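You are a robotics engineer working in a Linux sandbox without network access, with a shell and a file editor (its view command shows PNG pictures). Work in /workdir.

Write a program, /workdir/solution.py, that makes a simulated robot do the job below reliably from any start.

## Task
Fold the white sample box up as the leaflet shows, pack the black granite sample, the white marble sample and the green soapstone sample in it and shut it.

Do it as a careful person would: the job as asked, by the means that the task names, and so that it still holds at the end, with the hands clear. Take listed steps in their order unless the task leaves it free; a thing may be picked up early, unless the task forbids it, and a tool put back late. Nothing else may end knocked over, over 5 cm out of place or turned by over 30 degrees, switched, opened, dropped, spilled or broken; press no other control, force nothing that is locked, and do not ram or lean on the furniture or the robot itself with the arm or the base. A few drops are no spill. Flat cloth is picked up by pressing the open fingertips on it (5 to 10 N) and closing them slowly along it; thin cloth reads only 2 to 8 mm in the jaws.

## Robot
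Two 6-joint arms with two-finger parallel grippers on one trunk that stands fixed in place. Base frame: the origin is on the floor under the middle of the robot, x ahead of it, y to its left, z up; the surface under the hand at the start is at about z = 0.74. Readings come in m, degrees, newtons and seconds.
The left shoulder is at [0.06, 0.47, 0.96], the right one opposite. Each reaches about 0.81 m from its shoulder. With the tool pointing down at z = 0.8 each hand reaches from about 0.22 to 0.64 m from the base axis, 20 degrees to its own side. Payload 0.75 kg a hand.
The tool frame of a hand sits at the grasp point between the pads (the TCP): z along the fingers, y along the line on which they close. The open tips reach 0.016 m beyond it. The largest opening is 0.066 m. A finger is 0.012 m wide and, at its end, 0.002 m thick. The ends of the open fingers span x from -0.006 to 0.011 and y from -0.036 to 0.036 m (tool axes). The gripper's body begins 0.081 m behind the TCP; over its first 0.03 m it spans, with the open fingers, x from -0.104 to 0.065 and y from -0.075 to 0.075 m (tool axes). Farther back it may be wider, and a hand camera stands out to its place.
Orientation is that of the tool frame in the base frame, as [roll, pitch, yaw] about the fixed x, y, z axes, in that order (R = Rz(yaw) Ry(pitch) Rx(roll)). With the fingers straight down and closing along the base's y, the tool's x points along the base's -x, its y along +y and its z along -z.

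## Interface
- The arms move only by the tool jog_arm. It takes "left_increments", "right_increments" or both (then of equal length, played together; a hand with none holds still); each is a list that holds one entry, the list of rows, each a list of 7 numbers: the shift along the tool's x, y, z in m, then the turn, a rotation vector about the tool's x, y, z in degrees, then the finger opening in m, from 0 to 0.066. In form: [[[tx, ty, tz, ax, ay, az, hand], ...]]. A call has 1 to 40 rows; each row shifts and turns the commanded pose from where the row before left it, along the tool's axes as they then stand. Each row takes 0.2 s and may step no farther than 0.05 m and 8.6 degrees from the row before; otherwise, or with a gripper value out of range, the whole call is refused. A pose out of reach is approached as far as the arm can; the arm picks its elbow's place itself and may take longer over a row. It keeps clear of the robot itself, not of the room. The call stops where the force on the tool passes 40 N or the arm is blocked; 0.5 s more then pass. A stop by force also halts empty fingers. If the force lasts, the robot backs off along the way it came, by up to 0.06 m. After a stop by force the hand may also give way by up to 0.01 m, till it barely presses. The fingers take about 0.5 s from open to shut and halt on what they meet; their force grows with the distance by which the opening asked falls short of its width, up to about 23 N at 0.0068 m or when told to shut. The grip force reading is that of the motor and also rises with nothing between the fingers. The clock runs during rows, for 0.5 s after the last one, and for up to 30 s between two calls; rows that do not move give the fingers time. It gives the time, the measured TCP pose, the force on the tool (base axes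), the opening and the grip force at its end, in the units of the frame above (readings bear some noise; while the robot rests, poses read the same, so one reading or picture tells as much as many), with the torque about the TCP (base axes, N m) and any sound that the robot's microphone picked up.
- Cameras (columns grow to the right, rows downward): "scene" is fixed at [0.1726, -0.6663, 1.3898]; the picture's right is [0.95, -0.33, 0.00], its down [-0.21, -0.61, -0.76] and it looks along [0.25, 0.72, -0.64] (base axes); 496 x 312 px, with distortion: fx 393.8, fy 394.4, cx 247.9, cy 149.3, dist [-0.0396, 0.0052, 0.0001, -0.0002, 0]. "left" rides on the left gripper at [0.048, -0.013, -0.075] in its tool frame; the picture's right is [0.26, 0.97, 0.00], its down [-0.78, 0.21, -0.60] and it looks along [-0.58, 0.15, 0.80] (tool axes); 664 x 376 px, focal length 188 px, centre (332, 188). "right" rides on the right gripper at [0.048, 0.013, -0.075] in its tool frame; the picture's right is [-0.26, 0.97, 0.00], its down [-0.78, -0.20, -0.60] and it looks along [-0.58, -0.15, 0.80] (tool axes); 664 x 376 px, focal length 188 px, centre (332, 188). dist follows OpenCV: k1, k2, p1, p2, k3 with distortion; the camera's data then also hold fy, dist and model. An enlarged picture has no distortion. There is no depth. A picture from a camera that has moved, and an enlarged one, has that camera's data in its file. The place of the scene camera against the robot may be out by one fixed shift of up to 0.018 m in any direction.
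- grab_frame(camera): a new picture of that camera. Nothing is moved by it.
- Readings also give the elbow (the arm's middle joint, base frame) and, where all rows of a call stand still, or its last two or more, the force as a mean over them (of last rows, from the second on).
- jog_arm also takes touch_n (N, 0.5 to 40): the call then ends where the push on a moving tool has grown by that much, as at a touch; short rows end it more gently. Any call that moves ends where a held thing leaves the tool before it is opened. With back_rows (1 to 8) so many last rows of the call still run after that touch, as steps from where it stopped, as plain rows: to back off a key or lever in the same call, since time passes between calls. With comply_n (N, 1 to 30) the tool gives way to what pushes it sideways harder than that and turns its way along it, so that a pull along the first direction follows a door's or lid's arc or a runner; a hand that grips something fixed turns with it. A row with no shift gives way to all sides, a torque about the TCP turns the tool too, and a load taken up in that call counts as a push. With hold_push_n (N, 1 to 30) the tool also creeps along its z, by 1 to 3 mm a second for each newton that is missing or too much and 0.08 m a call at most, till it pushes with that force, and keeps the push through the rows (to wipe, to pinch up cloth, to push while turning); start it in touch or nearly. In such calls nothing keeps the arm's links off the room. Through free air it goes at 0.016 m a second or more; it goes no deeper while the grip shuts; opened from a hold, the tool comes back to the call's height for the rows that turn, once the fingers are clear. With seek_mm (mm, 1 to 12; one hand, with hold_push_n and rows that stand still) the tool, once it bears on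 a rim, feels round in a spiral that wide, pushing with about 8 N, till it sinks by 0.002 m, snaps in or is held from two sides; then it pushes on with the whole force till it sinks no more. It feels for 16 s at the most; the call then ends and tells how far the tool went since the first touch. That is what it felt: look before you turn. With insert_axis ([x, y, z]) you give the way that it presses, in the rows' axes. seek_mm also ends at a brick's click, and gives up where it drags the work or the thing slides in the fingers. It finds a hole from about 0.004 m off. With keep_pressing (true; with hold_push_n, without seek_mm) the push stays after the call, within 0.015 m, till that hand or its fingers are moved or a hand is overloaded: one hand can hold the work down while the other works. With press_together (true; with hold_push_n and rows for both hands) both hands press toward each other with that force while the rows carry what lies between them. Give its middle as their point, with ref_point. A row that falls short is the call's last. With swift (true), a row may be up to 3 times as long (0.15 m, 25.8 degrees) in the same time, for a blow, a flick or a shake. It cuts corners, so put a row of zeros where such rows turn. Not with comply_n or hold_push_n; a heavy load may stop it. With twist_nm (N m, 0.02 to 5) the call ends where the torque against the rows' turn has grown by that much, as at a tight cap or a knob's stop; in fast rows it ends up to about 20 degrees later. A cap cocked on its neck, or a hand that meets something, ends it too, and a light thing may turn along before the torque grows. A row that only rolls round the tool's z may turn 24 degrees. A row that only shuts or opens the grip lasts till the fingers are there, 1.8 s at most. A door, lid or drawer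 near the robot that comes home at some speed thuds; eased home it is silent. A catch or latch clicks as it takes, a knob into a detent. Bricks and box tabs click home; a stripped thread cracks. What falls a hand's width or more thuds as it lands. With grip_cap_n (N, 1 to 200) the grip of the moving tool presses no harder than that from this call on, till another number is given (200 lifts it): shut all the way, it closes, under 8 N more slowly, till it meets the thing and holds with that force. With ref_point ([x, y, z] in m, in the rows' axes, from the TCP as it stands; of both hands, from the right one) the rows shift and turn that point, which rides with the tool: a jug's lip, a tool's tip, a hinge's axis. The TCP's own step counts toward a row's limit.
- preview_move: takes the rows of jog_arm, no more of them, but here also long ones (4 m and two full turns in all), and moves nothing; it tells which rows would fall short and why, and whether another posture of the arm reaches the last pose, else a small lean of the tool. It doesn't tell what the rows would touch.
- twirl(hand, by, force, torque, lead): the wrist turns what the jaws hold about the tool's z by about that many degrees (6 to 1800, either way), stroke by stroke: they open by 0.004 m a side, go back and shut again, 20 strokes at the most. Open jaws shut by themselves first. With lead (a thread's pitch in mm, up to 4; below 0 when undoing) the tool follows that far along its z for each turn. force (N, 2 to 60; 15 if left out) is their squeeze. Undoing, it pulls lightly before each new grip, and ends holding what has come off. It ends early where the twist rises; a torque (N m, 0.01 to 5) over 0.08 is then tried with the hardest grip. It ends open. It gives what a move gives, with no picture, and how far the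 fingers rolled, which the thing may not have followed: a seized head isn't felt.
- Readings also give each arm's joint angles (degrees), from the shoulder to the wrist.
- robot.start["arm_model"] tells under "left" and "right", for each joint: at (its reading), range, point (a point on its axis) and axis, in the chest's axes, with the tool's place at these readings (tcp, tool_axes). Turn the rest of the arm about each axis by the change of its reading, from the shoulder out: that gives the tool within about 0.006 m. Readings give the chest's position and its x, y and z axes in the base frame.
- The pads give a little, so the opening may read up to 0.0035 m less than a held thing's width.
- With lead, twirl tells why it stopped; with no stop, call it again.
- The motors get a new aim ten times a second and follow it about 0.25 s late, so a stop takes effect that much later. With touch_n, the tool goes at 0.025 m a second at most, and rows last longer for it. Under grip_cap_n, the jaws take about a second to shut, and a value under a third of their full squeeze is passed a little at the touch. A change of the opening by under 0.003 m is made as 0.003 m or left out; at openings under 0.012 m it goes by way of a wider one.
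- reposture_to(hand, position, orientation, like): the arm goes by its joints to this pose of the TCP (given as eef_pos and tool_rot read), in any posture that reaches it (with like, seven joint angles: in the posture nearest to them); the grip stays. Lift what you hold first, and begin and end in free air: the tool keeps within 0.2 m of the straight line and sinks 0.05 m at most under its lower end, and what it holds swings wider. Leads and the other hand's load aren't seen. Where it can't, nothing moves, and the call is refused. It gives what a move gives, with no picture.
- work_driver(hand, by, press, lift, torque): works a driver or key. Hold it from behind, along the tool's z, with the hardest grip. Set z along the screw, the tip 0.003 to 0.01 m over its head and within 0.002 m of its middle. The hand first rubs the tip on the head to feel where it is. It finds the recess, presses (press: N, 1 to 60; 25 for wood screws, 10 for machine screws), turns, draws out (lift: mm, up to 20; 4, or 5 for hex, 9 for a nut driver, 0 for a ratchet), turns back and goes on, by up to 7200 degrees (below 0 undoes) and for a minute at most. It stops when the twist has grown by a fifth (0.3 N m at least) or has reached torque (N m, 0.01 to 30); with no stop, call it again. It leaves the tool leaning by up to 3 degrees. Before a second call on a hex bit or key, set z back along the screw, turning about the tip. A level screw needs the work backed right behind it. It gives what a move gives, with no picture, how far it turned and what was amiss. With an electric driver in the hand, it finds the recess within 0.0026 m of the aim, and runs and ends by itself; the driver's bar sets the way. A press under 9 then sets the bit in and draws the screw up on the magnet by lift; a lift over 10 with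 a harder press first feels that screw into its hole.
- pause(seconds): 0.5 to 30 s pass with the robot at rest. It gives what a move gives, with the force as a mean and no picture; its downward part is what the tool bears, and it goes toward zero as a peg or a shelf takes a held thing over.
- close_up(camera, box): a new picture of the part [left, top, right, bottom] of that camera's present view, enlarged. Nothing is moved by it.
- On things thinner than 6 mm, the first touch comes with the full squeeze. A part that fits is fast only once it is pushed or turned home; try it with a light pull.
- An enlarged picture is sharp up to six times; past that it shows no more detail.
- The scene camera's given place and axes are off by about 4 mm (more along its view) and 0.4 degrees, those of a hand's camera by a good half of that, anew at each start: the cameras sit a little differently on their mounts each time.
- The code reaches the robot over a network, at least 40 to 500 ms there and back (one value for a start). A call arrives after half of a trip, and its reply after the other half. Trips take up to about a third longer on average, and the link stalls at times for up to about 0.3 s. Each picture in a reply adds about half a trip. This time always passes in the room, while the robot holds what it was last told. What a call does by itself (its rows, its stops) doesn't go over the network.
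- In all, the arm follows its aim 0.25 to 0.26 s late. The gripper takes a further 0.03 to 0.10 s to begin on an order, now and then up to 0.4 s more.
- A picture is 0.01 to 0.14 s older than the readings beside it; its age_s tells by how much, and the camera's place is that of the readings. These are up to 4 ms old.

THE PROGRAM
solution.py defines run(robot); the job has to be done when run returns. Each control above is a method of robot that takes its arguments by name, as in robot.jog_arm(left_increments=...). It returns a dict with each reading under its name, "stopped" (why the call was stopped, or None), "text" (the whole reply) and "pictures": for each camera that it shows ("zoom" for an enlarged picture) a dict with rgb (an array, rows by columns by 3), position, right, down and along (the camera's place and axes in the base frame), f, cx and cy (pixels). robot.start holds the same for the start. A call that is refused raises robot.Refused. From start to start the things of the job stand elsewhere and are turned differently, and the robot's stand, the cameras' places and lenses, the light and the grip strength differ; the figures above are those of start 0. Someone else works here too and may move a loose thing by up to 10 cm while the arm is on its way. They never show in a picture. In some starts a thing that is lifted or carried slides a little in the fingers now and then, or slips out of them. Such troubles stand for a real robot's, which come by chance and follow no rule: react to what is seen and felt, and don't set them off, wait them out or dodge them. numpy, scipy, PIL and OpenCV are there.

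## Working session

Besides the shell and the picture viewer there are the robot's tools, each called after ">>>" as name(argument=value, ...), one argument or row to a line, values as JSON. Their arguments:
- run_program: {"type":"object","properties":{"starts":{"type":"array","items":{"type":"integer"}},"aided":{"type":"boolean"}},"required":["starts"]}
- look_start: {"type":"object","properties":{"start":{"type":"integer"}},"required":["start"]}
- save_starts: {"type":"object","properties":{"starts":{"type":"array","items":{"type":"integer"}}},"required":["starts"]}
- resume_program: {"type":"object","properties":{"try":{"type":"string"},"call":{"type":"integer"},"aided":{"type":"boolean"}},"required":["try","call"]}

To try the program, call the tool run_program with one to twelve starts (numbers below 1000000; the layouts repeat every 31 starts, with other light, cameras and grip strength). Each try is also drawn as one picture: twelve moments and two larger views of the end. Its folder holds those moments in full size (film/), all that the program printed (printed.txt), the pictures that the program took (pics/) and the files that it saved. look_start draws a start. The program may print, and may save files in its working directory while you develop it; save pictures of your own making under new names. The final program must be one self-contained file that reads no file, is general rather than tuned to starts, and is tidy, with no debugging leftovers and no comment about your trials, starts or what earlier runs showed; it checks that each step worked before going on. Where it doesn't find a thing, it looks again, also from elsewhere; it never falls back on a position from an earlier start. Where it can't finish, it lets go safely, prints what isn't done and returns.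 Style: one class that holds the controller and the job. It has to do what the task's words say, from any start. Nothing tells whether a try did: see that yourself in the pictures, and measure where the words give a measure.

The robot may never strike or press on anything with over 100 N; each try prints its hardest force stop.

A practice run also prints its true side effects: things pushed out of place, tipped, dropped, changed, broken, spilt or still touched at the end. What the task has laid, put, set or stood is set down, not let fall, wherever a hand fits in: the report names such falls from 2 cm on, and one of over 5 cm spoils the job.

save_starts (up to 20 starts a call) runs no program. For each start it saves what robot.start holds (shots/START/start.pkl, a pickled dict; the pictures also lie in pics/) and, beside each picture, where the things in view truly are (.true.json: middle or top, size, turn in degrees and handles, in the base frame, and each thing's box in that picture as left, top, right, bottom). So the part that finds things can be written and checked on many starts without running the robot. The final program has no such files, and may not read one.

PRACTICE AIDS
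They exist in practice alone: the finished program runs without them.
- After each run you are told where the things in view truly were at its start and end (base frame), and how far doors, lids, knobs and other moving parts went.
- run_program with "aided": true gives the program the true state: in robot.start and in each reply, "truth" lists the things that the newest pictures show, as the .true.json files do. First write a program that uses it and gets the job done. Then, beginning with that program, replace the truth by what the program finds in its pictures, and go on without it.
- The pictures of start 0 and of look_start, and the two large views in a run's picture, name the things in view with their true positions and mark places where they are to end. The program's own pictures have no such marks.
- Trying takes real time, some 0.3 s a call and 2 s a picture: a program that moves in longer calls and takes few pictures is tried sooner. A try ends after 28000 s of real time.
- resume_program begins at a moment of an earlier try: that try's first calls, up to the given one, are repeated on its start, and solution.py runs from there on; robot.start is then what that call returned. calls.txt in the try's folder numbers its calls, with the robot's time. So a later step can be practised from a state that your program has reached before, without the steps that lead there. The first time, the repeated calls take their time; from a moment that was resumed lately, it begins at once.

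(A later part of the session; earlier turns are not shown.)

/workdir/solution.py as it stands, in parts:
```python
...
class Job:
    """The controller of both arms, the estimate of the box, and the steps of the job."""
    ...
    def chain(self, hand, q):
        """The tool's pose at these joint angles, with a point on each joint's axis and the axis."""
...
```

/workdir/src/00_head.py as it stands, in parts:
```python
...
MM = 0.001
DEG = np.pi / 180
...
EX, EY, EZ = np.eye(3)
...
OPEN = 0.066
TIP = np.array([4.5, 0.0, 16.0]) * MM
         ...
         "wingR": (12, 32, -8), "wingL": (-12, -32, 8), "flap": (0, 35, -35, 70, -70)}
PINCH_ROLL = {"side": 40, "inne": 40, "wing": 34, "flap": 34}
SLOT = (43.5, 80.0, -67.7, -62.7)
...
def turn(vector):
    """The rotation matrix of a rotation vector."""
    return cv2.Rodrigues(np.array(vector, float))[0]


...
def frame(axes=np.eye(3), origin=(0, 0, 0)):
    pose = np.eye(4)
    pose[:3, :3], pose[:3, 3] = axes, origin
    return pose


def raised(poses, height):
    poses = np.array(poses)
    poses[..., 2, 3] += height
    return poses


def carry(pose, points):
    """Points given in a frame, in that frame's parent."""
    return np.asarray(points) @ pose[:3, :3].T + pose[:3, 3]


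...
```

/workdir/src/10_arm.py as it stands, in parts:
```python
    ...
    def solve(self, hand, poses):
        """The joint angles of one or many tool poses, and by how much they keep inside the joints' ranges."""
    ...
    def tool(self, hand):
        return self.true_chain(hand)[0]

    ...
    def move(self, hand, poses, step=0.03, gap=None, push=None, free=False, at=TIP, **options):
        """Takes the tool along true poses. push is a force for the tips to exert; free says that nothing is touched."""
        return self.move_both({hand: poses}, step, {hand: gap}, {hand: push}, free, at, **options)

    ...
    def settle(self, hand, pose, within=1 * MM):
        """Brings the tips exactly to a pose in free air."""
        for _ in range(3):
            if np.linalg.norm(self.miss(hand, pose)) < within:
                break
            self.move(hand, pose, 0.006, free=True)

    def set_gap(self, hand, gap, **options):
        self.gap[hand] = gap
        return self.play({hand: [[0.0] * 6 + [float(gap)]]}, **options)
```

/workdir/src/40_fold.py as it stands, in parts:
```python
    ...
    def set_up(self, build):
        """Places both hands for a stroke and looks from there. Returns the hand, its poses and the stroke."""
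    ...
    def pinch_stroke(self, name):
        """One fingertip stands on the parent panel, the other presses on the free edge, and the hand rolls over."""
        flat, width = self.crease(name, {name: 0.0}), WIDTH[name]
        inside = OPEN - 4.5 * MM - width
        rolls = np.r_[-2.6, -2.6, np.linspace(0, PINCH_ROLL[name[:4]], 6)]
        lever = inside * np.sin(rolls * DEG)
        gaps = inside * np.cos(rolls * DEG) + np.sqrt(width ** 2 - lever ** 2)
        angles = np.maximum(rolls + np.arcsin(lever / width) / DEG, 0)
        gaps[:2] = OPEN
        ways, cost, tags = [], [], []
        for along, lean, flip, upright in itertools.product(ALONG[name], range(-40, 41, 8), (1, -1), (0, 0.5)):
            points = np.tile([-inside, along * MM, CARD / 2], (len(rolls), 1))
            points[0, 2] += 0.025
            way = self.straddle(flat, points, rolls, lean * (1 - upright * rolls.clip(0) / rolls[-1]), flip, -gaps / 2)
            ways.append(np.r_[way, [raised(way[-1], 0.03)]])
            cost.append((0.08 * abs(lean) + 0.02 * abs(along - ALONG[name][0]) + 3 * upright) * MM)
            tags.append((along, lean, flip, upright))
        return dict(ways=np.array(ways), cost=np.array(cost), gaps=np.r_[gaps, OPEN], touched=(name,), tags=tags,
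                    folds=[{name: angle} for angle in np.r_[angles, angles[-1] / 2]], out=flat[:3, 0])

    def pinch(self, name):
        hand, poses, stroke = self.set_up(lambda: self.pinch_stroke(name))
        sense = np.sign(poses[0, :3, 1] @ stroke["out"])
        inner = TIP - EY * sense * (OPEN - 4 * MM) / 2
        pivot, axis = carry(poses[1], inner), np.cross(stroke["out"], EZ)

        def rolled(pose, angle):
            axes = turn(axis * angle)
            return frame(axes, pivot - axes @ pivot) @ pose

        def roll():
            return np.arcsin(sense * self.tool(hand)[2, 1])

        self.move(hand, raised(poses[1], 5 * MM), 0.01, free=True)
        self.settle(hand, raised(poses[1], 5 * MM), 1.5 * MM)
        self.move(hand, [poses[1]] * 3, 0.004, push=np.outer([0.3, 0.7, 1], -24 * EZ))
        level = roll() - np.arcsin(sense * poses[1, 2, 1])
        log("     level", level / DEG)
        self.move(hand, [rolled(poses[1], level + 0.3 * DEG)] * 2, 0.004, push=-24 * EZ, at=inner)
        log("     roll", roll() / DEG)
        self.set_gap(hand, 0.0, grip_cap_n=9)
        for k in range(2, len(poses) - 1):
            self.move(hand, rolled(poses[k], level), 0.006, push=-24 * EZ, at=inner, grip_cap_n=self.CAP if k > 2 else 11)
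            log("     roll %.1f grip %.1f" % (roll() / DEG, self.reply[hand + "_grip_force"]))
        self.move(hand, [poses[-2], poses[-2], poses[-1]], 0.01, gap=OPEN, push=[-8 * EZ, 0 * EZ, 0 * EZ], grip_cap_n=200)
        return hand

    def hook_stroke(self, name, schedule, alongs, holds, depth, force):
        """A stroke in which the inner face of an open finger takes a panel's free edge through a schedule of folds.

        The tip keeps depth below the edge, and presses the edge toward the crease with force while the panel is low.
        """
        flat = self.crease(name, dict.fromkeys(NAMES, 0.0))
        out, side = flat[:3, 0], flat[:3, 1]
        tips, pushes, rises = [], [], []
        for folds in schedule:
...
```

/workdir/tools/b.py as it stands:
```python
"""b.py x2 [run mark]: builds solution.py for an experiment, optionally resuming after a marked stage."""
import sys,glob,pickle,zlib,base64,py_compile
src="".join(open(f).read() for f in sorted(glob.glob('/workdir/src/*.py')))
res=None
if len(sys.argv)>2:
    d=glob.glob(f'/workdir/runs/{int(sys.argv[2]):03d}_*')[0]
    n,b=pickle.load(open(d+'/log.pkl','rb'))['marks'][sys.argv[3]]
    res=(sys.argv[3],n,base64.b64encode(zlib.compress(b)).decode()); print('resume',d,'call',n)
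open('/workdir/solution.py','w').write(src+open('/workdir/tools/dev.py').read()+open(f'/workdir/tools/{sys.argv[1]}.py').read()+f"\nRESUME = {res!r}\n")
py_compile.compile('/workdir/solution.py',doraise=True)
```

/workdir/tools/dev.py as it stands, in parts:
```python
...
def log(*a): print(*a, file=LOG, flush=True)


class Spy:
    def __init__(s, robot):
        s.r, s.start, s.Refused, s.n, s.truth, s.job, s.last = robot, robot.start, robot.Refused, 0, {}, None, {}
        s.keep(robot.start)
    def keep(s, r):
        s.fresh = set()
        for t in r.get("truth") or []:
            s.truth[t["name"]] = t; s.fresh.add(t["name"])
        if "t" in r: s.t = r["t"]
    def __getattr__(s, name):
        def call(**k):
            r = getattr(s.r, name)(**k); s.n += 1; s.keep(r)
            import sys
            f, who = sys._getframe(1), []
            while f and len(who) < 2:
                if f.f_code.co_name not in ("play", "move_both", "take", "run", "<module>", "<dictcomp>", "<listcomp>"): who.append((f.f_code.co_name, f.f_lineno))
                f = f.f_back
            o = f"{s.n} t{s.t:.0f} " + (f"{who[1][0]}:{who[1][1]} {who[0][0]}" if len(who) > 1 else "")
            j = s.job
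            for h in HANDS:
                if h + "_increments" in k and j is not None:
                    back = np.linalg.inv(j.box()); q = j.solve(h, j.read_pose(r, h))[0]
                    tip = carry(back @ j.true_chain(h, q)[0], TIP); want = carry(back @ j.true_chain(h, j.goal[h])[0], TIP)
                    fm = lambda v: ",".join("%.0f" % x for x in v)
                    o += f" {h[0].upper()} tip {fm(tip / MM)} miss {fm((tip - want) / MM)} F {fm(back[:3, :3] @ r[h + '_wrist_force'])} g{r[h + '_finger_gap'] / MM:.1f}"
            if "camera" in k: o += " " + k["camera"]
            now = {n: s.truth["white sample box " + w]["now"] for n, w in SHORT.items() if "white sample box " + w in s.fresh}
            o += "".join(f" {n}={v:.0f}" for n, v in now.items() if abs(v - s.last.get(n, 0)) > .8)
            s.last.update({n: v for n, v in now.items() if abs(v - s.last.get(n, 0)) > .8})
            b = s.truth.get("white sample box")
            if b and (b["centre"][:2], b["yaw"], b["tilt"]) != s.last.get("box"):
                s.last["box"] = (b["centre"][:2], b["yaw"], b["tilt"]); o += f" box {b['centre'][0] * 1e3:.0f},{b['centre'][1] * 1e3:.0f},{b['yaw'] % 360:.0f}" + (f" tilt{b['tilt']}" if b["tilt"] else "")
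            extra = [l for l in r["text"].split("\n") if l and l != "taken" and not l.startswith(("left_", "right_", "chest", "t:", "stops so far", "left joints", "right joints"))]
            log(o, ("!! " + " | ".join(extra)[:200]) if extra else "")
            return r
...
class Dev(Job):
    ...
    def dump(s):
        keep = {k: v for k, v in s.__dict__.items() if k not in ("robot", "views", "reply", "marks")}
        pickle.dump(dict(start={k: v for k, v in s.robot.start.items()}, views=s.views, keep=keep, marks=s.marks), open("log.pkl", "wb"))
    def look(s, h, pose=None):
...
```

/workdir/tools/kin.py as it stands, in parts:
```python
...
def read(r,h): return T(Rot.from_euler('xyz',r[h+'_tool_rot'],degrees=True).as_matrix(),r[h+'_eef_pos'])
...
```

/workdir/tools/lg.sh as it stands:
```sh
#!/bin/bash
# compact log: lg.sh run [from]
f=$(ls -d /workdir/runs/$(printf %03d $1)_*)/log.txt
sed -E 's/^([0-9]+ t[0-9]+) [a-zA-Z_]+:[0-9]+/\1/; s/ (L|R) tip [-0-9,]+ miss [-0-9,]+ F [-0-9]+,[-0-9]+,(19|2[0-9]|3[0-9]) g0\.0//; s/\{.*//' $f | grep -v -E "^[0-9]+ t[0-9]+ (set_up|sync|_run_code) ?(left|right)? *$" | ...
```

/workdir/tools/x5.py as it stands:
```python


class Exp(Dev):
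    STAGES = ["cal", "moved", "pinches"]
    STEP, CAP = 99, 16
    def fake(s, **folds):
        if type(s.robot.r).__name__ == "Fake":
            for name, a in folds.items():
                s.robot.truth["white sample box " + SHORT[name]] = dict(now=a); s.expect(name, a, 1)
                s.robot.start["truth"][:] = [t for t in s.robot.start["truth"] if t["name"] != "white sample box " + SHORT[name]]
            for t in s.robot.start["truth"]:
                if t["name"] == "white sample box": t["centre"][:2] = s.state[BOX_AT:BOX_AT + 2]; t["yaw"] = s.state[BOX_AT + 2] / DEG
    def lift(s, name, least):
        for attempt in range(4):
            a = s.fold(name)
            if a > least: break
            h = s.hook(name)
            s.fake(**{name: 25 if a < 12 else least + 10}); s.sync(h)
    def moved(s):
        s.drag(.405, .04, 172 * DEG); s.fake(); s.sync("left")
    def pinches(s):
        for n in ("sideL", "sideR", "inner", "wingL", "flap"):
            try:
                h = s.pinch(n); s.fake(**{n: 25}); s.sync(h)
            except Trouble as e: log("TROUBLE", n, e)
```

```bash
cd /workdir && python3 - <<'EOF'
import re
p='src/40_fold.py'; s=open(p).read()
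a=s.index("    def pinch(self, name):"); b=s.index("    def hook_stroke(")
s=s[:a]+'''    def pinch(self, name):
        hand, poses, stroke = self.set_up(lambda: self.pinch_stroke(name))
        out = stroke["out"]
        sense, axis = np.sign(poses[0, :3, 1] @ out), np.cross(out, EZ)
        pivot, trim, force = carry(poses[1], TIP - EY * sense * OPEN / 2), 0.0, PINCH_PUSH

        def press(path, share, pushes=None, **options):
            axes = turn(axis * trim)
            self.move(hand, frame(axes, pivot - axes @ pivot) @ path, 0.004, at=TIP - EY * sense * (share - 0.5) * OPEN,
                      push=-force * EZ - PINCH_BIAS * out if pushes is None else pushes, **options)
            share = 0.5 - self.reply[hand + "_moment"] @ axis / (OPEN * max(self.force(hand)[2] - 2, 10))
            log("     roll %.1f trim %.1f share %.2f grip %.1f" % (np.arcsin(sense * self.tool(hand)[2, 1]) / DEG, trim / DEG, share, self.reply[hand + "_grip_force"]))
            return share

        self.move(hand, raised(poses[1], 5 * MM), 0.01, free=True)
        self.settle(hand, raised(poses[1], 5 * MM), 1.5 * MM)
        share = press(poses[[1, 1, 1]], 0.65, np.outer([0.3, 0.7, 1], -force * EZ))
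        for _ in range(4):
            short = PINCH_PUSH + 2 - self.force(hand)[2]
            if 0.45 < share < 0.8 and abs(short) < 4:
                break
            trim += np.clip(0.65 - share, -0.4, 0.5) * 5 * DEG
            force += np.clip(0.7 * short, -5, 5)
            share = press(poses[[1, 1]], 0.65)
        self.set_gap(hand, OPEN - 15 * MM, grip_cap_n=self.CAP)
        for k in range(2, len(poses) - 1):
            press(poses[k:k + 1], 0.95)
        self.move(hand, [poses[-2], poses[-2], poses[-1]], 0.01, gap=OPEN, push=[-8 * EZ, 0 * EZ, 0 * EZ], grip_cap_n=200)
        return hand

'''+s[b:]
s=s.replace("rolls = np.r_[-2.6, -2.6, np.linspace(0, PINCH_ROLL[name[:4]], 6)]","rolls = np.r_[-2.6, -2.6, np.linspace(1, PINCH_ROLL, 6)]")
open(p,'w').write(s)
p='src/00_head.py'; s=open(p).read()
s=s.replace('PINCH_ROLL = {"side": 40, "inne": 40, "wing": 34, "flap": 34}','PINCH_ROLL, PINCH_PUSH, PINCH_BIAS = 28.0, 25.0, 4.0')
open(p,'w').write(s)
p='tools/dev.py'; s=open(p).read()
s=s.replace("        s.keep(robot.start)\n    def keep","        s.rec = []; s.keep(robot.start)\n    def keep")
s=s.replace("""                    fm = lambda v""","""                    s.rec.append(dict(n=s.n, h=h, q=q, cmd=j.solve(h, j.command[h])[0], goal=j.goal[h].copy(), load=j.load[h].copy(), head=j.heading[h].copy(), band=j.band[h].copy(), F=r[h + "_wrist_force"], M=r[h + "_moment"], stopped=r["stopped"], gap=r[h + "_finger_gap"], grip=r[h + "_grip_force"]))
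                    fm = lambda v""")
s=s.replace("views=s.views, keep=keep","views=s.views, rec=s.robot.rec, keep=keep")
open(p,'w').write(s)
p='tools/x5.py'; s=open(p).read()
s=s.replace("STEP, CAP = 99, 16","STEP, CAP = 99, 15").replace('("sideL", "sideR", "inner", "wingL", "flap")','("sideR", "inner", "wingL", "flap", "wingR", "sideL")')
open(p,'w').write(s)
EOF
python3 tools/b.py x5 26 moved && python3 tools/fake.py 26 && grep -v "^[0-9]" /tmp/log.txt | grep -v roll | cut -c1-150
```

```text
resume /workdir/runs/026_start26 call 27
MARK pinches 148
  choose left (0, 0, 1, 0) room 21.4 False False
   seen 227 0 [420.1  37.4 166.8] {}
   seen 119 0 [420.1  37.4 166.8] {'sideR': 25}
  choose left (0, 0, 1, 0) room 21.4 False False
   seen 491 0 [420.1  37.4 166.8] {'sideR': 25}
   seen 491 0 [420.1  37.4 166.8] {'inner': 25, 'sideR': 25}
  choose right (-12, 0, -1, 0) room 21.4 False False
   seen 416 0 [420.1  37.4 166.8] {'inner': 25, 'sideR': 25}
   seen 361 0 [420.1  37.4 166.8] {'inner': 25, 'sideR': 25, 'wingL': 25}
  choose right (0, 0, -1, 0) room 21.4 False False
   seen 274 0 [420.1  37.4 166.8] {'inner': 25, 'sideR': 25, 'wingL': 25}
   seen 164 0 [420.1  37.4 166.8] {'inner': 25, 'flap': 25, 'sideR': 25, 'wingL': 25}
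  choose right (-8, 24, 1, 0) room 8.1 False False
   seen 491 0 [420.1  37.4 166.8] {'inner': 25, 'flap': 25, 'sideR': 25, 'wingL': 25}
   seen 394 0 [420.1  37.4 166.8] {'inner': 25, 'flap': 25, 'sideR': 25, 'wingR': 25, 'wingL': 25}
  choose right (-50, 24, -1, 0) room 11.2 False False
   seen 243 0 [420.1  37.4 166.8] {'inner': 25, 'flap': 25, 'sideR': 25, 'wingR': 25, 'wingL': 25}
   seen 223 0 [420.1  37.4 166.8] {'inner': 25, 'flap': 25, 'sideR': 25, 'wingR': 25, 'sideL': 25, 'wingL': 25}
```

>>> resume_program(
  try="026_start26",
  call=27,
  aided=true,
)

```text
start 26: the program ran to its end; ended at 206 s after 95 calls; force stops 5, the hardest at 40 N; side effects: sample box is still touched; picture: runs/027_start26/film.png
truly, at the start (base frame, m): white sample box middle [0.445, 0.015, 0.741], turned 162.0 degrees; black granite sample middle [0.326, 0.271, 0.749], turned -24.0 degrees; white sample box inside top [0.444, 0.013, 0.743], turned 162.0 degrees; white marble sample middle [0.517, 0.353, 0.749], turned 175.0 degrees; green soapstone sample middle [0.361, -0.307, 0.749], turned -71.0 degrees; white sample box right front ear middle [0.348, 0.149, 0.741], turned to -0.0 degrees (shut 90.0, open 0.0); white sample box right back ear middle [0.288, -0.032, 0.741], turned to 0.0 degrees (shut 90.0, open 0.0); white sample box back wall middle [0.415, -0.075, 0.741], turned to -0.0 degrees (shut 90.0, open 0.0); white sample box right lid wing middle [0.268, -0.122, 0.741], turned to 0.0 degrees (shut 90.0, open 0.0); white sample box lid middle [0.387, -0.159, 0.741], turned to -0.0 degrees (shut 90.0, open 0.0); white sample box inner wall middle [0.491, 0.153, 0.741], turned to 0.0 degrees (shut 90.0, open 0.0); white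 sample box wall top middle [0.483, 0.129, 0.741], turned to -0.0 degrees (shut 90.0, open 0.0); white sample box front wall middle [0.475, 0.104, 0.741], turned to -0.0 degrees (shut 90.0, open 0.0); white sample box right side middle [0.317, 0.057, 0.741], turned to 0.0 degrees (shut 90.0, open 0.0); white sample box lid flap middle [0.36, -0.239, 0.741], turned to 0.0 degrees (shut 90.0, open 0.0); white sample box left lid wing middle [0.503, -0.201, 0.741], turned to 0.0 degrees (shut 90.0, open 0.0)
truly, at the end (base frame, m): white sample box middle [0.428, 0.031, 0.741], turned 165.0 degrees; black granite sample middle [0.326, 0.271, 0.749], turned -24.0 degrees; white sample box inside top [0.427, 0.029, 0.743], turned 165.0 degrees; white marble sample middle [0.517, 0.353, 0.749], turned 175.0 degrees; green soapstone sample middle [0.361, -0.307, 0.749], turned -71.0 degrees; white sample box left back ear middle [0.534, -0.094, 0.742], turned to 0.0 degrees (shut 90.0, open 0.0); white sample box left side middle [0.558, -0.003, 0.742], turned to 0.0 degrees (shut 90.0, open 0.0); white sample box wall top middle [0.458, 0.147, 0.742], turned to 0.8 degrees (shut 90.0, open 0.0); white sample box front wall middle [0.452, 0.122, 0.742], turned to 0.0 degrees (shut 90.0, open 0.0); white sample box inner wall middle [0.465, 0.172, 0.742], turned to 0.2 degrees (shut 90.0, open 0.0); white sample box left lid wing middle [0.501, -0.181, 0.742], turned to 0.2 degrees (shut 90.0, open 0.0); white sample box back wall middle [0.404, -0.06, 0.742], turned to 0.0 degrees (shut 90.0, open 0.0); white sample box left front ear middle [0.582, 0.091, 0.742], turned to 0.0 degrees (shut 90.0, open 0.0); white sample box right front ear middle [0.323, 0.158, 0.746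], turned to 0.0 degrees (shut 90.0, open 0.0); white sample box lid middle [0.381, -0.146, 0.742], turned to -0.0 degrees (shut 90.0, open 0.0); white sample box right side middle [0.298, 0.065, 0.746], turned to 11.1 degrees (shut 90.0, open 0.0)
truly, parts that move: white sample box right front ear turns from 90 (shut) to 0 (open) degrees: -0 at the start, -0 to -0 on the way, 0 at the end; white sample box right back ear turns from 90 (shut) to 0 (open) degrees: 0 at the start, 0 to 0 on the way, 0 at the end; white sample box back wall turns from 90 (shut) to 0 (open) degrees: -0 at the start, -0.1 to -0 on the way, 0 at the end; white sample box right lid wing turns from 90 (shut) to 0 (open) degrees: 0 at the start, 0 to 12.3 on the way, 0.4 at the end; white sample box lid turns from 90 (shut) to 0 (open) degrees: -0 at the start, -0 to 0.1 on the way, -0 at the end; white sample box inner wall turns from 90 (shut) to 0 (open) degrees: 0 at the start, 0 to 5.9 on the way, 0.2 at the end; white sample box wall top turns from 90 (shut) to 0 (open) degrees: -0 at the start, -0 to 6 on the way, 0.8 at the end; white sample box front wall turns from 90 (shut) to 0 (open) degrees: -0 at the start, -0.1 to -0 on the way, 0 at the end
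MARK pinches 122
```

```bash
cd /workdir; tools/lg.sh 27 | grep -v -E "travel|seen"
```

```text
  choose left (0, 0, 1, 0) room 21.4 False False
30 t52 move L tip 126,-1,12 miss -2,-1,5 F 1,-1,3 g66.0 
31 t53 move L tip 129,-0,8 miss 1,-0,1 F 3,-3,3 g66.0 
32 t54 move L tip 128,-1,7 miss 0,-1,1 F 3,-2,3 g66.0 
33 t55 move L tip 128,-3,2 miss 0,-3,0 F -1,-1,29 g65.8 
     roll -2.6 trim 0.0 share 0.66 grip 0.1
34 t61 set_gap L tip 127,-3,2 miss -1,-3,0 F 0,-2,27 g59.5 box 417,40,167 
35 t62 move L tip 127,-3,3 miss 1,-3,-0 F 13,-3,26 g59.3 sideR=4 
     roll 0.3 trim 0.0 share 1.11 grip 13.9
36 t64 move L tip 126,-2,6 miss 0,-2,-0 F 14,-5,27 g59.0 sideR=11 box 418,39,167 
     roll 5.1 trim 0.0 share 1.04 grip 13.9
37 t65 move L tip 124,-2,9 miss -0,-2,-1 F 17,-7,30 g58.5 sideR=17 box 419,38,166 
     roll 9.8 trim 0.0 share 1.08 grip 13.2
38 t67 move L tip 122,-2,11 miss -2,-2,-1 F 18,-7,31 g57.7 sideR=23 box 420,36,166 
     roll 14.5 trim 0.0 share 1.04 grip 13.3
39 t69 move L tip 120,-2,13 miss -3,-2,-1 F 19,-7,31 g57.2 sideR=29 box 421,35,165 
     roll 19.0 trim 0.0 share 0.90 grip 13.1
40 t70 move L tip 118,-1,17 miss -3,-1,-0 F -9,6,-2 g61.9 sideR=11 box 425,33,165 !! stopped in row 3 (left hand): the force on the tool passed its limit at 40 N (the rea
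     roll 22.9 trim 0.0 share 0.31 grip 0.1
41 t73 move L tip 125,-2,43 miss 4,-2,-4 F -3,1,-5 g66.0 box 427,32,165 
  choose left (0, 0, 1, 0) room 21.4 False False
45 t80 move L tip 4,-139,7 miss 4,-1,1 F 7,-2,3 g66.0 
46 t81 move L tip 3,-139,5 miss 3,-1,-1 F 9,-3,2 g66.0 
47 t82 move L tip 1,-139,6 miss 1,-1,-1 F 11,-3,2 g66.0 
48 t83 move L tip 1,-140,3 miss 1,-2,1 F 7,-2,28 g65.8 
     roll -1.5 trim 0.0 share 1.12 grip 0.0
49 t84 move L tip 1,-139,3 miss 1,-2,2 F -6,-1,20 g66.0 box 426,31,165 
     roll -3.8 trim -2.0 share -0.33 grip 0.1
50 t85 move L tip 1,-139,2 miss 1,-1,0 F 12,-12,30 g64.7 
     roll -2.0 trim 0.5 share 1.03 grip 0.1
51 t86 move L tip 1,-138,2 miss 1,-0,1 F -6,-2,22 g66.0 
     roll -2.9 trim -1.4 share -0.26 grip 0.1
52 t87 move L tip 1,-138,2 miss 1,0,0 F 14,-11,32 g64.7 
     roll -1.6 trim 1.1 share 1.01 grip 0.0
53 t93 set_gap L tip 1,-135,3 miss 1,3,0 F 10,-8,31 g60.1 
54 t94 move L tip 1,-135,5 miss 1,0,0 F 11,-10,30 g60.1 top=3 inner=3 
     roll 2.3 trim 1.1 share 1.00 grip 13.4
55 t96 move L tip 1,-135,7 miss 1,1,0 F 14,-13,33 g59.8 top=6 inner=6 
     roll 7.0 trim 1.1 share 1.00 grip 12.4
56 t97 move L tip 2,-130,9 miss 2,4,-1 F 12,-13,32 g52.3 top=1 inner=0 box 427,30,165 
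     roll 10.8 trim 1.1 share 0.88 grip 0.0
57 t98 move L tip 2,-129,11 miss 2,5,-2 F 13,-15,34 g51.2 
     roll 15.1 trim 1.1 share 0.87 grip 0.0
58 t99 move L tip 2,-129,11 miss 2,4,-4 F -9,4,3 g54.1 box 427,29,165 !! stopped in row 2 (left hand): the force on the tool passed its limit at 40 N (the readings are fr
     roll 16.4 trim 1.1 share 0.49 grip 0.0
59 t101 move L tip 2,-126,11 miss 2,4,-6 F -9,5,2 g50.4 box 427,28,165 !! stopped in row 5 (left hand): the force on the tool passed its limit at 40 N (the readings are f
     roll 16.5 trim 1.1 share 0.42 grip 0.1
60 t104 move L tip 1,-130,44 miss 1,1,-2 F 0,-1,-5 g65.8 box 427,24,165 
  choose right (-12, 0, -1, 0) room 21.4 False False
64 t110 move R tip -113,196,5 miss 2,1,-2 F 8,8,2 g66.0 
65 t111 move R tip -113,194,4 miss 2,-1,-3 F -6,-8,-1 g66.0 
66 t112 move R tip -113,194,4 miss 2,-1,-3 F -6,-8,-3 g66.0 
67 t113 move R tip -115,195,7 miss 0,-0,-1 F 5,5,-1 g66.0 
68 t114 move R tip -116,196,1 miss -0,1,-1 F 2,-1,30 g66.0 
     roll -2.4 trim 0.0 share 1.08 grip 0.0
69 t115 move R tip -116,196,2 miss -1,1,1 F 7,12,26 g65.5 
     roll -3.9 trim -2.0 share -0.22 grip 0.1
70 t116 move R tip -115,196,1 miss 0,1,-1 F -11,-4,22 g65.5 
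     roll -2.3 trim 0.5 share 1.05 grip 0.0
71 t118 move R tip -115,197,2 miss 0,2,0 F 9,12,31 g65.5 
     roll -3.2 trim -1.5 share -0.15 grip 0.1
72 t119 move R tip -114,196,2 miss 1,1,-1 F -12,-5,21 g65.3 
     roll -2.0 trim 1.0 share 1.10 grip 0.0
73 t124 set_gap R tip -112,196,2 miss 3,2,-1 F -8,0,23 g61.9 
74 t126 move R tip -113,196,4 miss 0,1,-1 F -10,-3,22 g61.6 wingL=7 
     roll 1.9 trim 1.0 share 1.11 grip 12.8
75 t127 move R tip -112,197,7 miss 1,2,-1 F -11,-4,20 g61.1 wingL=15 
     roll 6.7 trim 1.0 share 1.11 grip 13.9
76 t129 move R tip -107,197,8 miss 5,2,-2 F -8,-2,23 g50.2 wingL=0 
     roll 10.9 trim 1.0 share 0.91 grip 0.1
77 t130 move R tip -106,197,10 miss 5,2,-3 F -9,-3,21 g49.4 
     roll 16.0 trim 1.0 share 0.84 grip 0.1
78 t131 move R tip -105,198,13 miss 4,3,-3 F -11,-4,22 g48.9 
     roll 21.0 trim 1.0 share 0.78 grip 0.0
79 t133 move R tip -104,198,15 miss 3,3,-3 F -10,-2,22 g48.6 
     roll 26.0 trim 1.0 share 0.73 grip 0.1
80 t135 move R tip -107,197,39 miss 0,2,-8 F 1,0,-5 g65.8 box 426,25,165 
  choose right (0, 0, -1, 0) room 21.3 False False
84 t142 move R tip -0,257,8 miss -0,-1,2 F 3,3,3 g65.8 
85 t143 move R tip -0,258,7 miss -0,-0,1 F -3,-1,3 g65.8 
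86 t144 move R tip 1,260,2 miss 1,2,1 F 2,3,30 g65.5 
     roll -2.2 trim 0.0 share 1.05 grip 0.1
87 t145 move R tip 1,259,3 miss 1,1,3 F -3,-1,19 g66.0 box 426,26,165 
     roll -4.4 trim -2.0 share -0.36 grip 1.2
88 t146 move R tip 1,258,2 miss 1,1,0 F 6,13,28 g64.5 
     roll -2.1 trim 0.5 share 1.08 grip 0.0
89 t148 move R tip 1,257,3 miss 1,-0,2 F -3,-1,23 g65.8 
     roll -3.9 trim -1.5 share -0.23 grip 0.4
90 t149 move R tip 1,257,2 miss 1,-1,0 F 5,11,28 g64.7 
     roll -1.9 trim 1.0 share 1.08 grip 0.0
91 t154 set_gap R tip 1,254,2 miss 1,-4,0 F 3,7,28 g59.8 
92 t155 move R tip 1,254,4 miss 1,-1,0 F 3,11,29 g59.5 flap=6 
     roll 1.8 trim 1.0 share 1.06 grip 12.9
93 t157 move R tip 1,254,7 miss 1,-2,0 F 7,15,31 g59.0 flap=14 
     roll 6.7 trim 1.0 share 1.06 grip 13.3
94 t158 move R tip 1,250,9 miss 1,-4,-1 F 5,12,30 g52.5 flap=0 
     roll 11.6 trim 1.0 share 0.92 grip 0.0
95 t159 move R tip 1,249,11 miss 1,-4,-1 F 6,17,33 g51.2 
     roll 16.5 trim 1.0 share 0.88 grip 0.0
96 t161 move R tip 1,248,13 miss 1,-4,-1 F -3,-5,4 g53.6 box 427,28,165 !! stopped in row 3 (right hand): the force on the tool passed its limit at 40 N (the readings are
     roll 20.1 trim 1.0 share 0.38 grip 0.1
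97 t162 move R tip 1,246,15 miss 1,-4,-1 F -0,-3,3 g49.4 !! stopped in row 4 (right hand): the force on the tool passed its limit at 40 N (the readings are from after the
     roll 26.0 trim 1.0 share 0.82 grip 0.0
98 t165 move R tip -1,249,44 miss -1,-1,-2 F 0,1,-5 g66.0 box 430,33,165 
  choose right (-8, 0, 1, 0) room 8.8 False False
102 t171 move R tip 114,175,8 miss -1,0,1 F 0,4,3 g66.0 
103 t172 move R tip 115,174,8 miss -0,-1,1 F 2,5,3 g66.0 
104 t173 move R tip 115,175,2 miss 0,0,-0 F 1,4,23 g66.0 
     roll -2.4 trim 0.0 share 0.55 grip 0.1
105 t179 set_gap R tip 114,175,2 miss -1,-0,-0 F 1,6,24 g60.6 box 429,33,165 
106 t180 move R tip 114,175,4 miss 1,-0,-0 F 11,6,23 g60.3 wingR=5 
     roll 0.3 trim 0.0 share 1.08 grip 13.8
107 t182 move R tip 113,175,6 miss 0,-0,-1 F 11,8,25 g59.8 wingR=12 box 428,35,166 
     roll 5.0 trim 0.0 share 1.12 grip 13.4
108 t184 move R tip 107,175,7 miss -5,0,-2 F 10,5,23 g48.9 wingR=0 
     roll 9.3 trim 0.0 share 0.99 grip 0.0
109 t185 move R tip 106,176,9 miss -5,1,-3 F 12,7,25 g48.4 
     roll 14.0 trim 0.0 share 0.94 grip 0.1
110 t186 move R tip 105,176,11 miss -4,1,-4 F 13,7,27 g47.6 
     roll 18.8 trim 0.0 share 0.88 grip 0.0
111 t188 move R tip 104,176,13 miss -3,1,-4 F 16,9,30 g46.8 
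     roll 23.3 trim 0.0 share 0.86 grip 0.0
112 t190 move R tip 108,174,45 miss 1,-1,-2 F 1,0,-4 g65.8 box 432,36,166 
  choose right (-50, 24, 1, 0) room 10.0 False False
116 t199 move R tip -127,44,10 miss 1,-2,2 F 11,11,4 g65.8 
117 t200 move R tip -128,45,9 miss 0,-1,0 F 11,13,4 g65.8 
118 t202 move R tip -128,46,5 miss 0,0,2 F 2,-2,30 g66.0 
     roll 0.7 trim 0.0 share 1.09 grip 0.5
119 t203 move R tip -126,48,4 miss 2,2,2 F 4,4,17 g65.0 box 431,35,166 
     roll -1.0 trim -2.0 share 0.56 grip 0.2
120 t204 move R tip -126,48,5 miss 3,2,2 F -16,-17,20 g65.0 
     roll -0.2 trim -1.6 share 1.14 grip 0.0
121 t205 move R tip -124,53,4 miss 4,7,3 F 6,3,12 g65.5 box 428,31,165 
     roll -0.7 trim -3.6 share 0.81 grip 0.1
TROUBLE sideL the right hand cannot reach along its way
```

```bash
cd /workdir && cat > /tmp/k.py <<'EOF'
import pickle,sys,runpy,numpy as np,os
os.chdir('/tmp')
G=runpy.run_path('/workdir/solution.py'); Job=G['Job']
d=pickle.load(open('/workdir/runs/027_start26/log.pkl','rb'))
j=Job.__new__(Job); j.__dict__.update(d['keep'])
np.set_printoptions(precision=2,suppress=True,linewidth=200)
for h in ('left','right'):
    X=[];Y=[]
    for r in d['rec']:
        if r['h']!=h or r['stopped']: continue
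        pose,c,a=j.chain(h,r['q'])
        tau=np.cross(a,pose[:3,3]-c)@np.array(r['F'])+a@np.array(r['M'])
        X.append((r['cmd']-r['q'])); Y.append(-tau)
    X=np.array(X);Y=np.array(Y)
    for k in range(6):
        A=np.c_[X[:,k],np.ones(len(X))]; s=np.linalg.lstsq(A,Y[:,k],rcond=None)[0]
        print(h,k,'kp %.1f off %.2f rms %.2f  range dq %.1f'%(s[0],s[1],np.std(A@s-Y[:,k]),np.ptp(X[:,k])*57.3))
EOF
python3 /tmp/k.py
```

```text
left 0 kp 76.3 off -0.04 rms 0.33  range dq 5.8
left 1 kp 191.4 off 0.42 rms 2.15  range dq 5.7
left 2 kp 99.7 off 1.50 rms 2.23  range dq 3.5
left 3 kp 57.4 off -0.35 rms 0.48  range dq 2.7
left 4 kp 80.4 off -1.42 rms 1.67  range dq 3.1
left 5 kp 21.2 off 0.10 rms 0.10  range dq 2.3
right 0 kp 73.1 off -0.11 rms 0.50  range dq 6.3
right 1 kp 205.1 off 2.08 rms 2.84  range dq 5.2
right 2 kp 194.8 off -0.04 rms 1.39  range dq 4.1
right 3 kp 54.4 off 0.23 rms 0.54  range dq 4.6
right 4 kp 33.3 off -0.64 rms 1.87  range dq 2.9
right 5 kp 15.8 off -0.00 rms 0.14  range dq 2.7
```

```bash
cd /workdir && cat > /tmp/k.py <<'EOF'
import pickle,sys,runpy,numpy as np,os
os.chdir('/tmp')
G=runpy.run_path('/workdir/solution.py'); Job=G['Job']
d=pickle.load(open('/workdir/runs/027_start26/log.pkl','rb'))
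j=Job.__new__(Job); j.__dict__.update(d['keep'])
np.set_printoptions(precision=2,suppress=True,linewidth=200)
for h in ('left','right'):
    R=[r for r in d['rec'] if r['h']==h and not r['stopped']]
    # F only: linear in the first five joints via 3x3 inverse or lstsq
    for name in ('lstsq','first3','full'):
        A=[];b=[]
        for r in R:
            pose,c,a=j.chain(h,r['q']); Jv=np.cross(a,pose[:3,3]-c); dq=r['cmd']-r['q']
            if name=='lstsq': Gm=np.linalg.pinv(Jv)
            elif name=='first3': Gm=np.c_[np.linalg.inv(Jv[:3]),np.zeros((3,3))]
            else: Gm=np.linalg.inv(np.c_[Jv,a])[:3]
            A.append(np.c_[-Gm*dq,np.eye(3)]); b.append(r['F'])
        A=np.vstack(A);b=np.concatenate(b); s=np.linalg.lstsq(A,b,rcond=None)[0]
        print(h,name,s,'rms',np.std((A@s-b).reshape(-1,3),0))
    # wrist: dq against moment reading and vertical force only
    for k in (3,4,5):
        A=[];y=[]
        for r in R:
            pose,c,a=j.chain(h,r['q']); Jv=np.cross(a,pose[:3,3]-c)
            A.append([a[k]@r['M'],Jv[k,2]*(r['F'][2]-2)*(r['F'][2]>12),Jv[k,:2]@r['F'][:2],r['head'][k],1]); y.append((r['cmd']-r['q'])[k]*57.3)
        A=np.array(A);y=np.array(y); s=np.linalg.lstsq(A,y,rcond=None)[0]
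        print('  joint',k,s,'rms %.2f'%np.std(A@s-y),'kp from M %.0f from Fz %.0f'%(-57.3/s[0],-57.3/s[1]))
EOF
python3 /tmp/k.py
```

```text
left lstsq [ 96.2  195.76 183.34 -28.5  278.56   0.    -0.29   0.58   1.35] rms [3.57 2.87 2.79]
left first3 [ 84.01 152.07   7.    -0.    -0.     0.     2.07  -1.54   2.41] rms [5.06 4.66 3.97]
left full [ 47.61 120.61  19.74 266.5   27.01 102.69   5.14  -3.14   9.  ] rms [6.07 5.09 7.34]
  joint 3 [-1.2  -0.95 -0.66  0.11  0.42] rms 0.31 kp from M 48 from Fz 60
  joint 4 [ 0.38 -1.13 -0.01  0.35  0.34] rms 0.36 kp from M -153 from Fz 51
  joint 5 [-1.86  0.    0.    0.14 -0.24] rms 0.23 kp from M 31 from Fz -117968575382093440
right lstsq [ 79.26 210.37 198.97  41.47 117.28  -0.    -2.81  -2.12   5.25] rms [4.32 2.98 4.21]
right first3 [ 77.05 167.95 105.69   0.     0.     0.    -1.15  -0.48   6.74] rms [4.32 3.37 5.88]
right full [  83.51  150.67   78.36 -169.68   21.87    3.73   -0.17    0.19    7.98] rms [4.92 3.9  4.97]
  joint 3 [-1.37 -1.13 -0.39  0.08 -0.16] rms 0.37 kp from M 42 from Fz 51
  joint 4 [-0.25 -0.8  -0.02  0.2  -0.06] rms 0.55 kp from M 231 from Fz 71
  joint 5 [-1.39  0.   -0.    0.3   0.03] rms 0.33 kp from M 41 from Fz -inf/tmp/k.py:27: RuntimeWarning: divide by zero encountered in scalar divide
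  print('  joint',k,s,'rms %.2f'%np.std(A@s-y),'kp from M %.0f from Fz %.0f'%(-57.3/s[0],-57.3/s[1]))
```

```bash
cd /workdir && grep -n -A14 "def cal" tools/x*.py | cut -c1-220; head -30 runs/016_start26/printed.txt | cut -c1-200; python3 tools/lay.py >/dev/null 2>&1; ls view | head -50
```

```text
tools/x2.py:5:    def cal(s):
tools/x2.py-6-        s.box_from_truth()
tools/x2.py-7-        D = np.diag([-1., 1, -1])
tools/x2.py-8-        s.travel("left", frame(D, [.35, .3, .95]))
tools/x2.py-9-        for p, c in (((60, 130, 130), EX), ((90, 60, 70), EY)):
tools/x2.py-10-            s.look("right", s.auto("right", [p], OPEN, closing=c)(*p))
tools/x2.py-11-        s.travel("right", frame(D, [.35, -.25, .95]))
tools/x2.py-12-        for p, d, c in (((90, -30, 130), (0, 0, -1), EY), ((130, -10, 50), (0, .1, -1), EX)):
tools/x2.py-13-            s.look("left", s.place(p, d, c))
tools/x2.py-14-    def pick(s, h, name, width, most):
tools/x2.py-15-        best = None
tools/x2.py-16-        for along in (0, -.03, .03, -.05, .05):
tools/x2.py-17-            for flip in (1, -1):
tools/x2.py-18-                for l0 in range(-40, 41, 10):
tools/x2.py-19-                    for l1 in {l0, int(np.clip(l0, -15, 15))}:
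  auto right room 83 z [  0.   0. -10.] y [10. -0.  0.]
3 look right 315 311 [445.1  15.  161.8]
  auto right room 53 z [  0.   0. -10.] y [ 0. 10.  0.]
5 look right 173 157 [445.   15.  161.7]
8 look left 215 213 [446.2  14.3 161.5]
11 look left 126 114 [446.6  13.9 161.4]
90 0.1 0.76 left hand would fall short: row 10, 11, 12, 13 (row 10: the arm would meet the robot's body; short by 0.004 m and 0.0 degrees; no 
90 0.1 0.8 left hand would fall short: row 11, 12, 13 (row 11: the arm would meet the robot's body; short by 0.007 m and 0.0 degrees; no clea
90 0.1 0.83 left hand would fall short: row 12, 13 (row 12: the arm would meet the robot's body; short by 0.005 m and 0.0 degrees; no clear po
90 0.25 0.76 left hand would fall short: row 9, 10, 11, 12, 13 (row 9: the arm would meet the robot's body; short by 0.006 m and 0.0 degrees; n
90 0.4 0.76 left hand would fall short: row 9, 10, 11, 12, 13 (row 9: the arm would meet the robot's body; short by 0.008 m and 0.0 degrees; n
0 0.1 0.76 left hand would fall short: row 11, 12, 13 (row 11: the arm would meet the robot's body; short by 0.006 m and 0.0 degrees; no clea
0 0.1 0.8 every row is in reach
180 0.1 0.76 left hand would fall short: row 1, 2, 3, 4, 5, 6, 7, 8, 9, 10, 11, 12, 13 (row 1: joint 6 at its end (1 is at the shoulder); short
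MARK cal 20
trial 104 4 20 -3.5 0
26 t42 sq 4.3 tip [133.8 -12.5   2. ] miss [ 1.5 -2.5  0.8] F [ 2. -3. 25.] g 50.4 {} ([0.443, 0.016, 0.741], 162.0, 0)
27 t43 a10 0.1 tip [132.1 -12.1   5.6] miss [ 1.9 -2.1  0.1] F [14. -6. 25.] g 47.3 {} 
28 t44 open tip [130.9 -10.2   6.3] miss [ 0.8 -0.2  0.9] F [ 7. -4.  8.] g 57.7 {} ([0.449, 0.012, 0.741], 162.0, 0)
trial 104 7 22 -6 0
33 t51 sq 1.1 tip [137.5 -10.6   2.6] miss [ 5.4 -0.6  2.5] F [ 4. -3. 31.] g 46.0 {} ([0.449, 0.012, 0.742], 162.0, 0)
34 t53 a10 0.0 tip [135.8  -9.9   5.6] miss [5.6 0.1 0.2] F [15. -7. 28.] g 43.7 {} 
35 t54 open tip [132.6  -8.    6.3] miss [2.4 2.  0.9] F [ 7. -2.  9.] g 58.0 {} ([0.459, 0.007, 0.741], 162.0, 0)
trial 104 4 20 -6 0
42 t62 sq 3.0 tip [135.2 -10.6   2.9] miss [ 3.1 -0.6  2.9] F [ 7. -4. 29.] g 49.7 {} ([0.461, 0.007, 0.742], 162.0, 0)
43 t65 a35 0.0 tip [129.3  -1.8  12.8] miss [ 1.9  8.2 -2.3] F [18. -6. 26.] g 45.5 {} ([0.462, 0.006, 0.742], 162.0, 0)
   !! 44 stops so far: 1, the hardest at 40 N | stopped in row 1 (left hand): the force on the tool passed its limit at 40 N (the readings are from after the stop); the commanded pose is now the measu
44 t66 open tip [125.3  -1.7  15.8] miss [0. 0. 0.] F [ 2. -1.  6.] g 58.0 {'back earR': 1.3} ([0.472, 0.003, 0.742], 162.0, 0)
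   !! 45 stops so far: 1, the hardest at 40 N
trial 104 4 20 -6 0.4
a.png
blank_top.png
m_left.png
m_right.png
```

```bash
cd /workdir && cat > /tmp/l.py <<'EOF'
import json,pickle
for n in range(31):
    T={}
    for c in ['scene','left','right']:
        for t in json.load(open(f'/workdir/shots/{n}/pics/000_{c}.true.json'))['things']: T[t['name']]=t
    b=T.get('white sample box')
    f=lambda k: '%.2f,%.2f,%4.0f'%(*T[k]['centre'][:2],T[k]['yaw']%180) if k in T else '-'
    print(n, '%.2f %.2f %.0f'%(*b['centre'][:2],b['yaw']%360), '|',f('black granite sample'),'|',f('white marble sample'),'|',f('green soapstone sample'))
EOF
python3 /tmp/l.py
```

```text
0 0.37 0.06 219 | 0.37,0.33,  93 | 0.49,0.42,  65 | 0.52,-0.31,   3
1 0.43 0.06 143 | 0.35,0.41,  68 | 0.52,0.37,  74 | 0.34,-0.32, 118
2 0.31 -0.00 21 | 0.50,0.30,  74 | 0.34,0.36,  72 | 0.31,-0.40, 154
3 0.41 0.00 351 | 0.31,0.33, 137 | 0.49,0.34,  82 | 0.37,-0.35,  76
4 0.31 0.16 171 | 0.29,0.41, 166 | 0.41,0.42,  61 | 0.33,-0.23,   1
5 0.37 0.09 157 | 0.43,0.34,  49 | 0.50,0.46,  51 | 0.44,-0.27,  76
6 0.40 0.10 198 | 0.35,0.37,  10 | 0.51,0.33,  17 | 0.30,-0.41,  26
7 0.37 0.11 146 | 0.49,0.39, 154 | 0.35,0.35,  84 | 0.32,-0.33,  23
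8 0.35 0.05 192 | 0.34,0.43,  77 | 0.45,0.28, 104 | 0.39,-0.40,  17
9 0.42 0.18 170 | 0.43,0.39,  86 | 0.58,0.42, 166 | 0.38,-0.20,  68
10 0.31 0.19 204 | 0.49,0.37, 102 | 0.28,0.49, 171 | 0.43,-0.23,  36
11 0.38 -0.01 186 | 0.42,0.26, 145 | 0.41,0.41, 128 | 0.56,-0.36, 135
12 0.39 0.10 156 | 0.52,0.27, 138 | 0.37,0.44,  45 | 0.37,-0.45,  88
13 0.45 0.07 159 | 0.35,0.35,  32 | 0.49,0.31, 172 | 0.51,-0.28, 102
14 0.42 0.11 155 | 0.32,0.33, 166 | 0.63,0.30,  39 | 0.40,-0.27, 126
15 0.43 0.09 192 | 0.50,0.41,   5 | 0.54,0.27,  96 | 0.40,-0.33, 166
16 0.39 0.03 201 | 0.34,0.40, 104 | 0.47,0.37, 108 | 0.51,-0.40,  64
17 0.41 0.05 157 | 0.56,0.27, 145 | 0.57,0.41, 123 | 0.43,-0.33, 130
18 0.40 0.02 189 | 0.35,0.39, 149 | 0.46,0.36, 115 | 0.31,-0.31, 130
19 0.37 0.12 159 | 0.44,0.44, 176 | 0.64,0.35, 166 | 0.32,-0.31, 110
20 0.40 0.15 177 | 0.33,0.37,  30 | 0.61,0.28, 126 | 0.34,-0.40,  39
21 0.36 0.12 151 | 0.48,0.43,   3 | 0.34,0.39,  96 | 0.46,-0.28,  31
22 0.43 0.04 162 | 0.30,0.26,  86 | 0.41,0.30, 115 | 0.44,-0.35, 155
23 0.37 0.04 200 | 0.38,0.29, 156 | 0.50,0.39, 174 | 0.41,-0.34, 131
24 0.36 0.03 175 | 0.51,0.43, 108 | 0.31,0.36, 148 | 0.31,-0.34, 121
25 0.36 0.06 212 | 0.33,0.41,  53 | 0.45,0.33, 169 | 0.30,-0.34,   0
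26 0.45 0.01 162 | 0.33,0.27, 156 | 0.52,0.35, 175 | 0.36,-0.31, 109
27 0.44 0.13 173 | 0.34,0.43, 100 | 0.47,0.45,  77 | 0.32,-0.30, 157
28 0.41 0.05 164 | 0.39,0.32,  87 | 0.50,0.38, 147 | 0.38,-0.28, 163
29 0.47 0.08 179 | 0.57,0.33, 108 | 0.45,0.30,  48 | 0.41,-0.29,  88
30 0.35 -0.04 29 | 0.38,0.40,  90 | 0.44,0.31,  48 | 0.36,-0.36, 166
```

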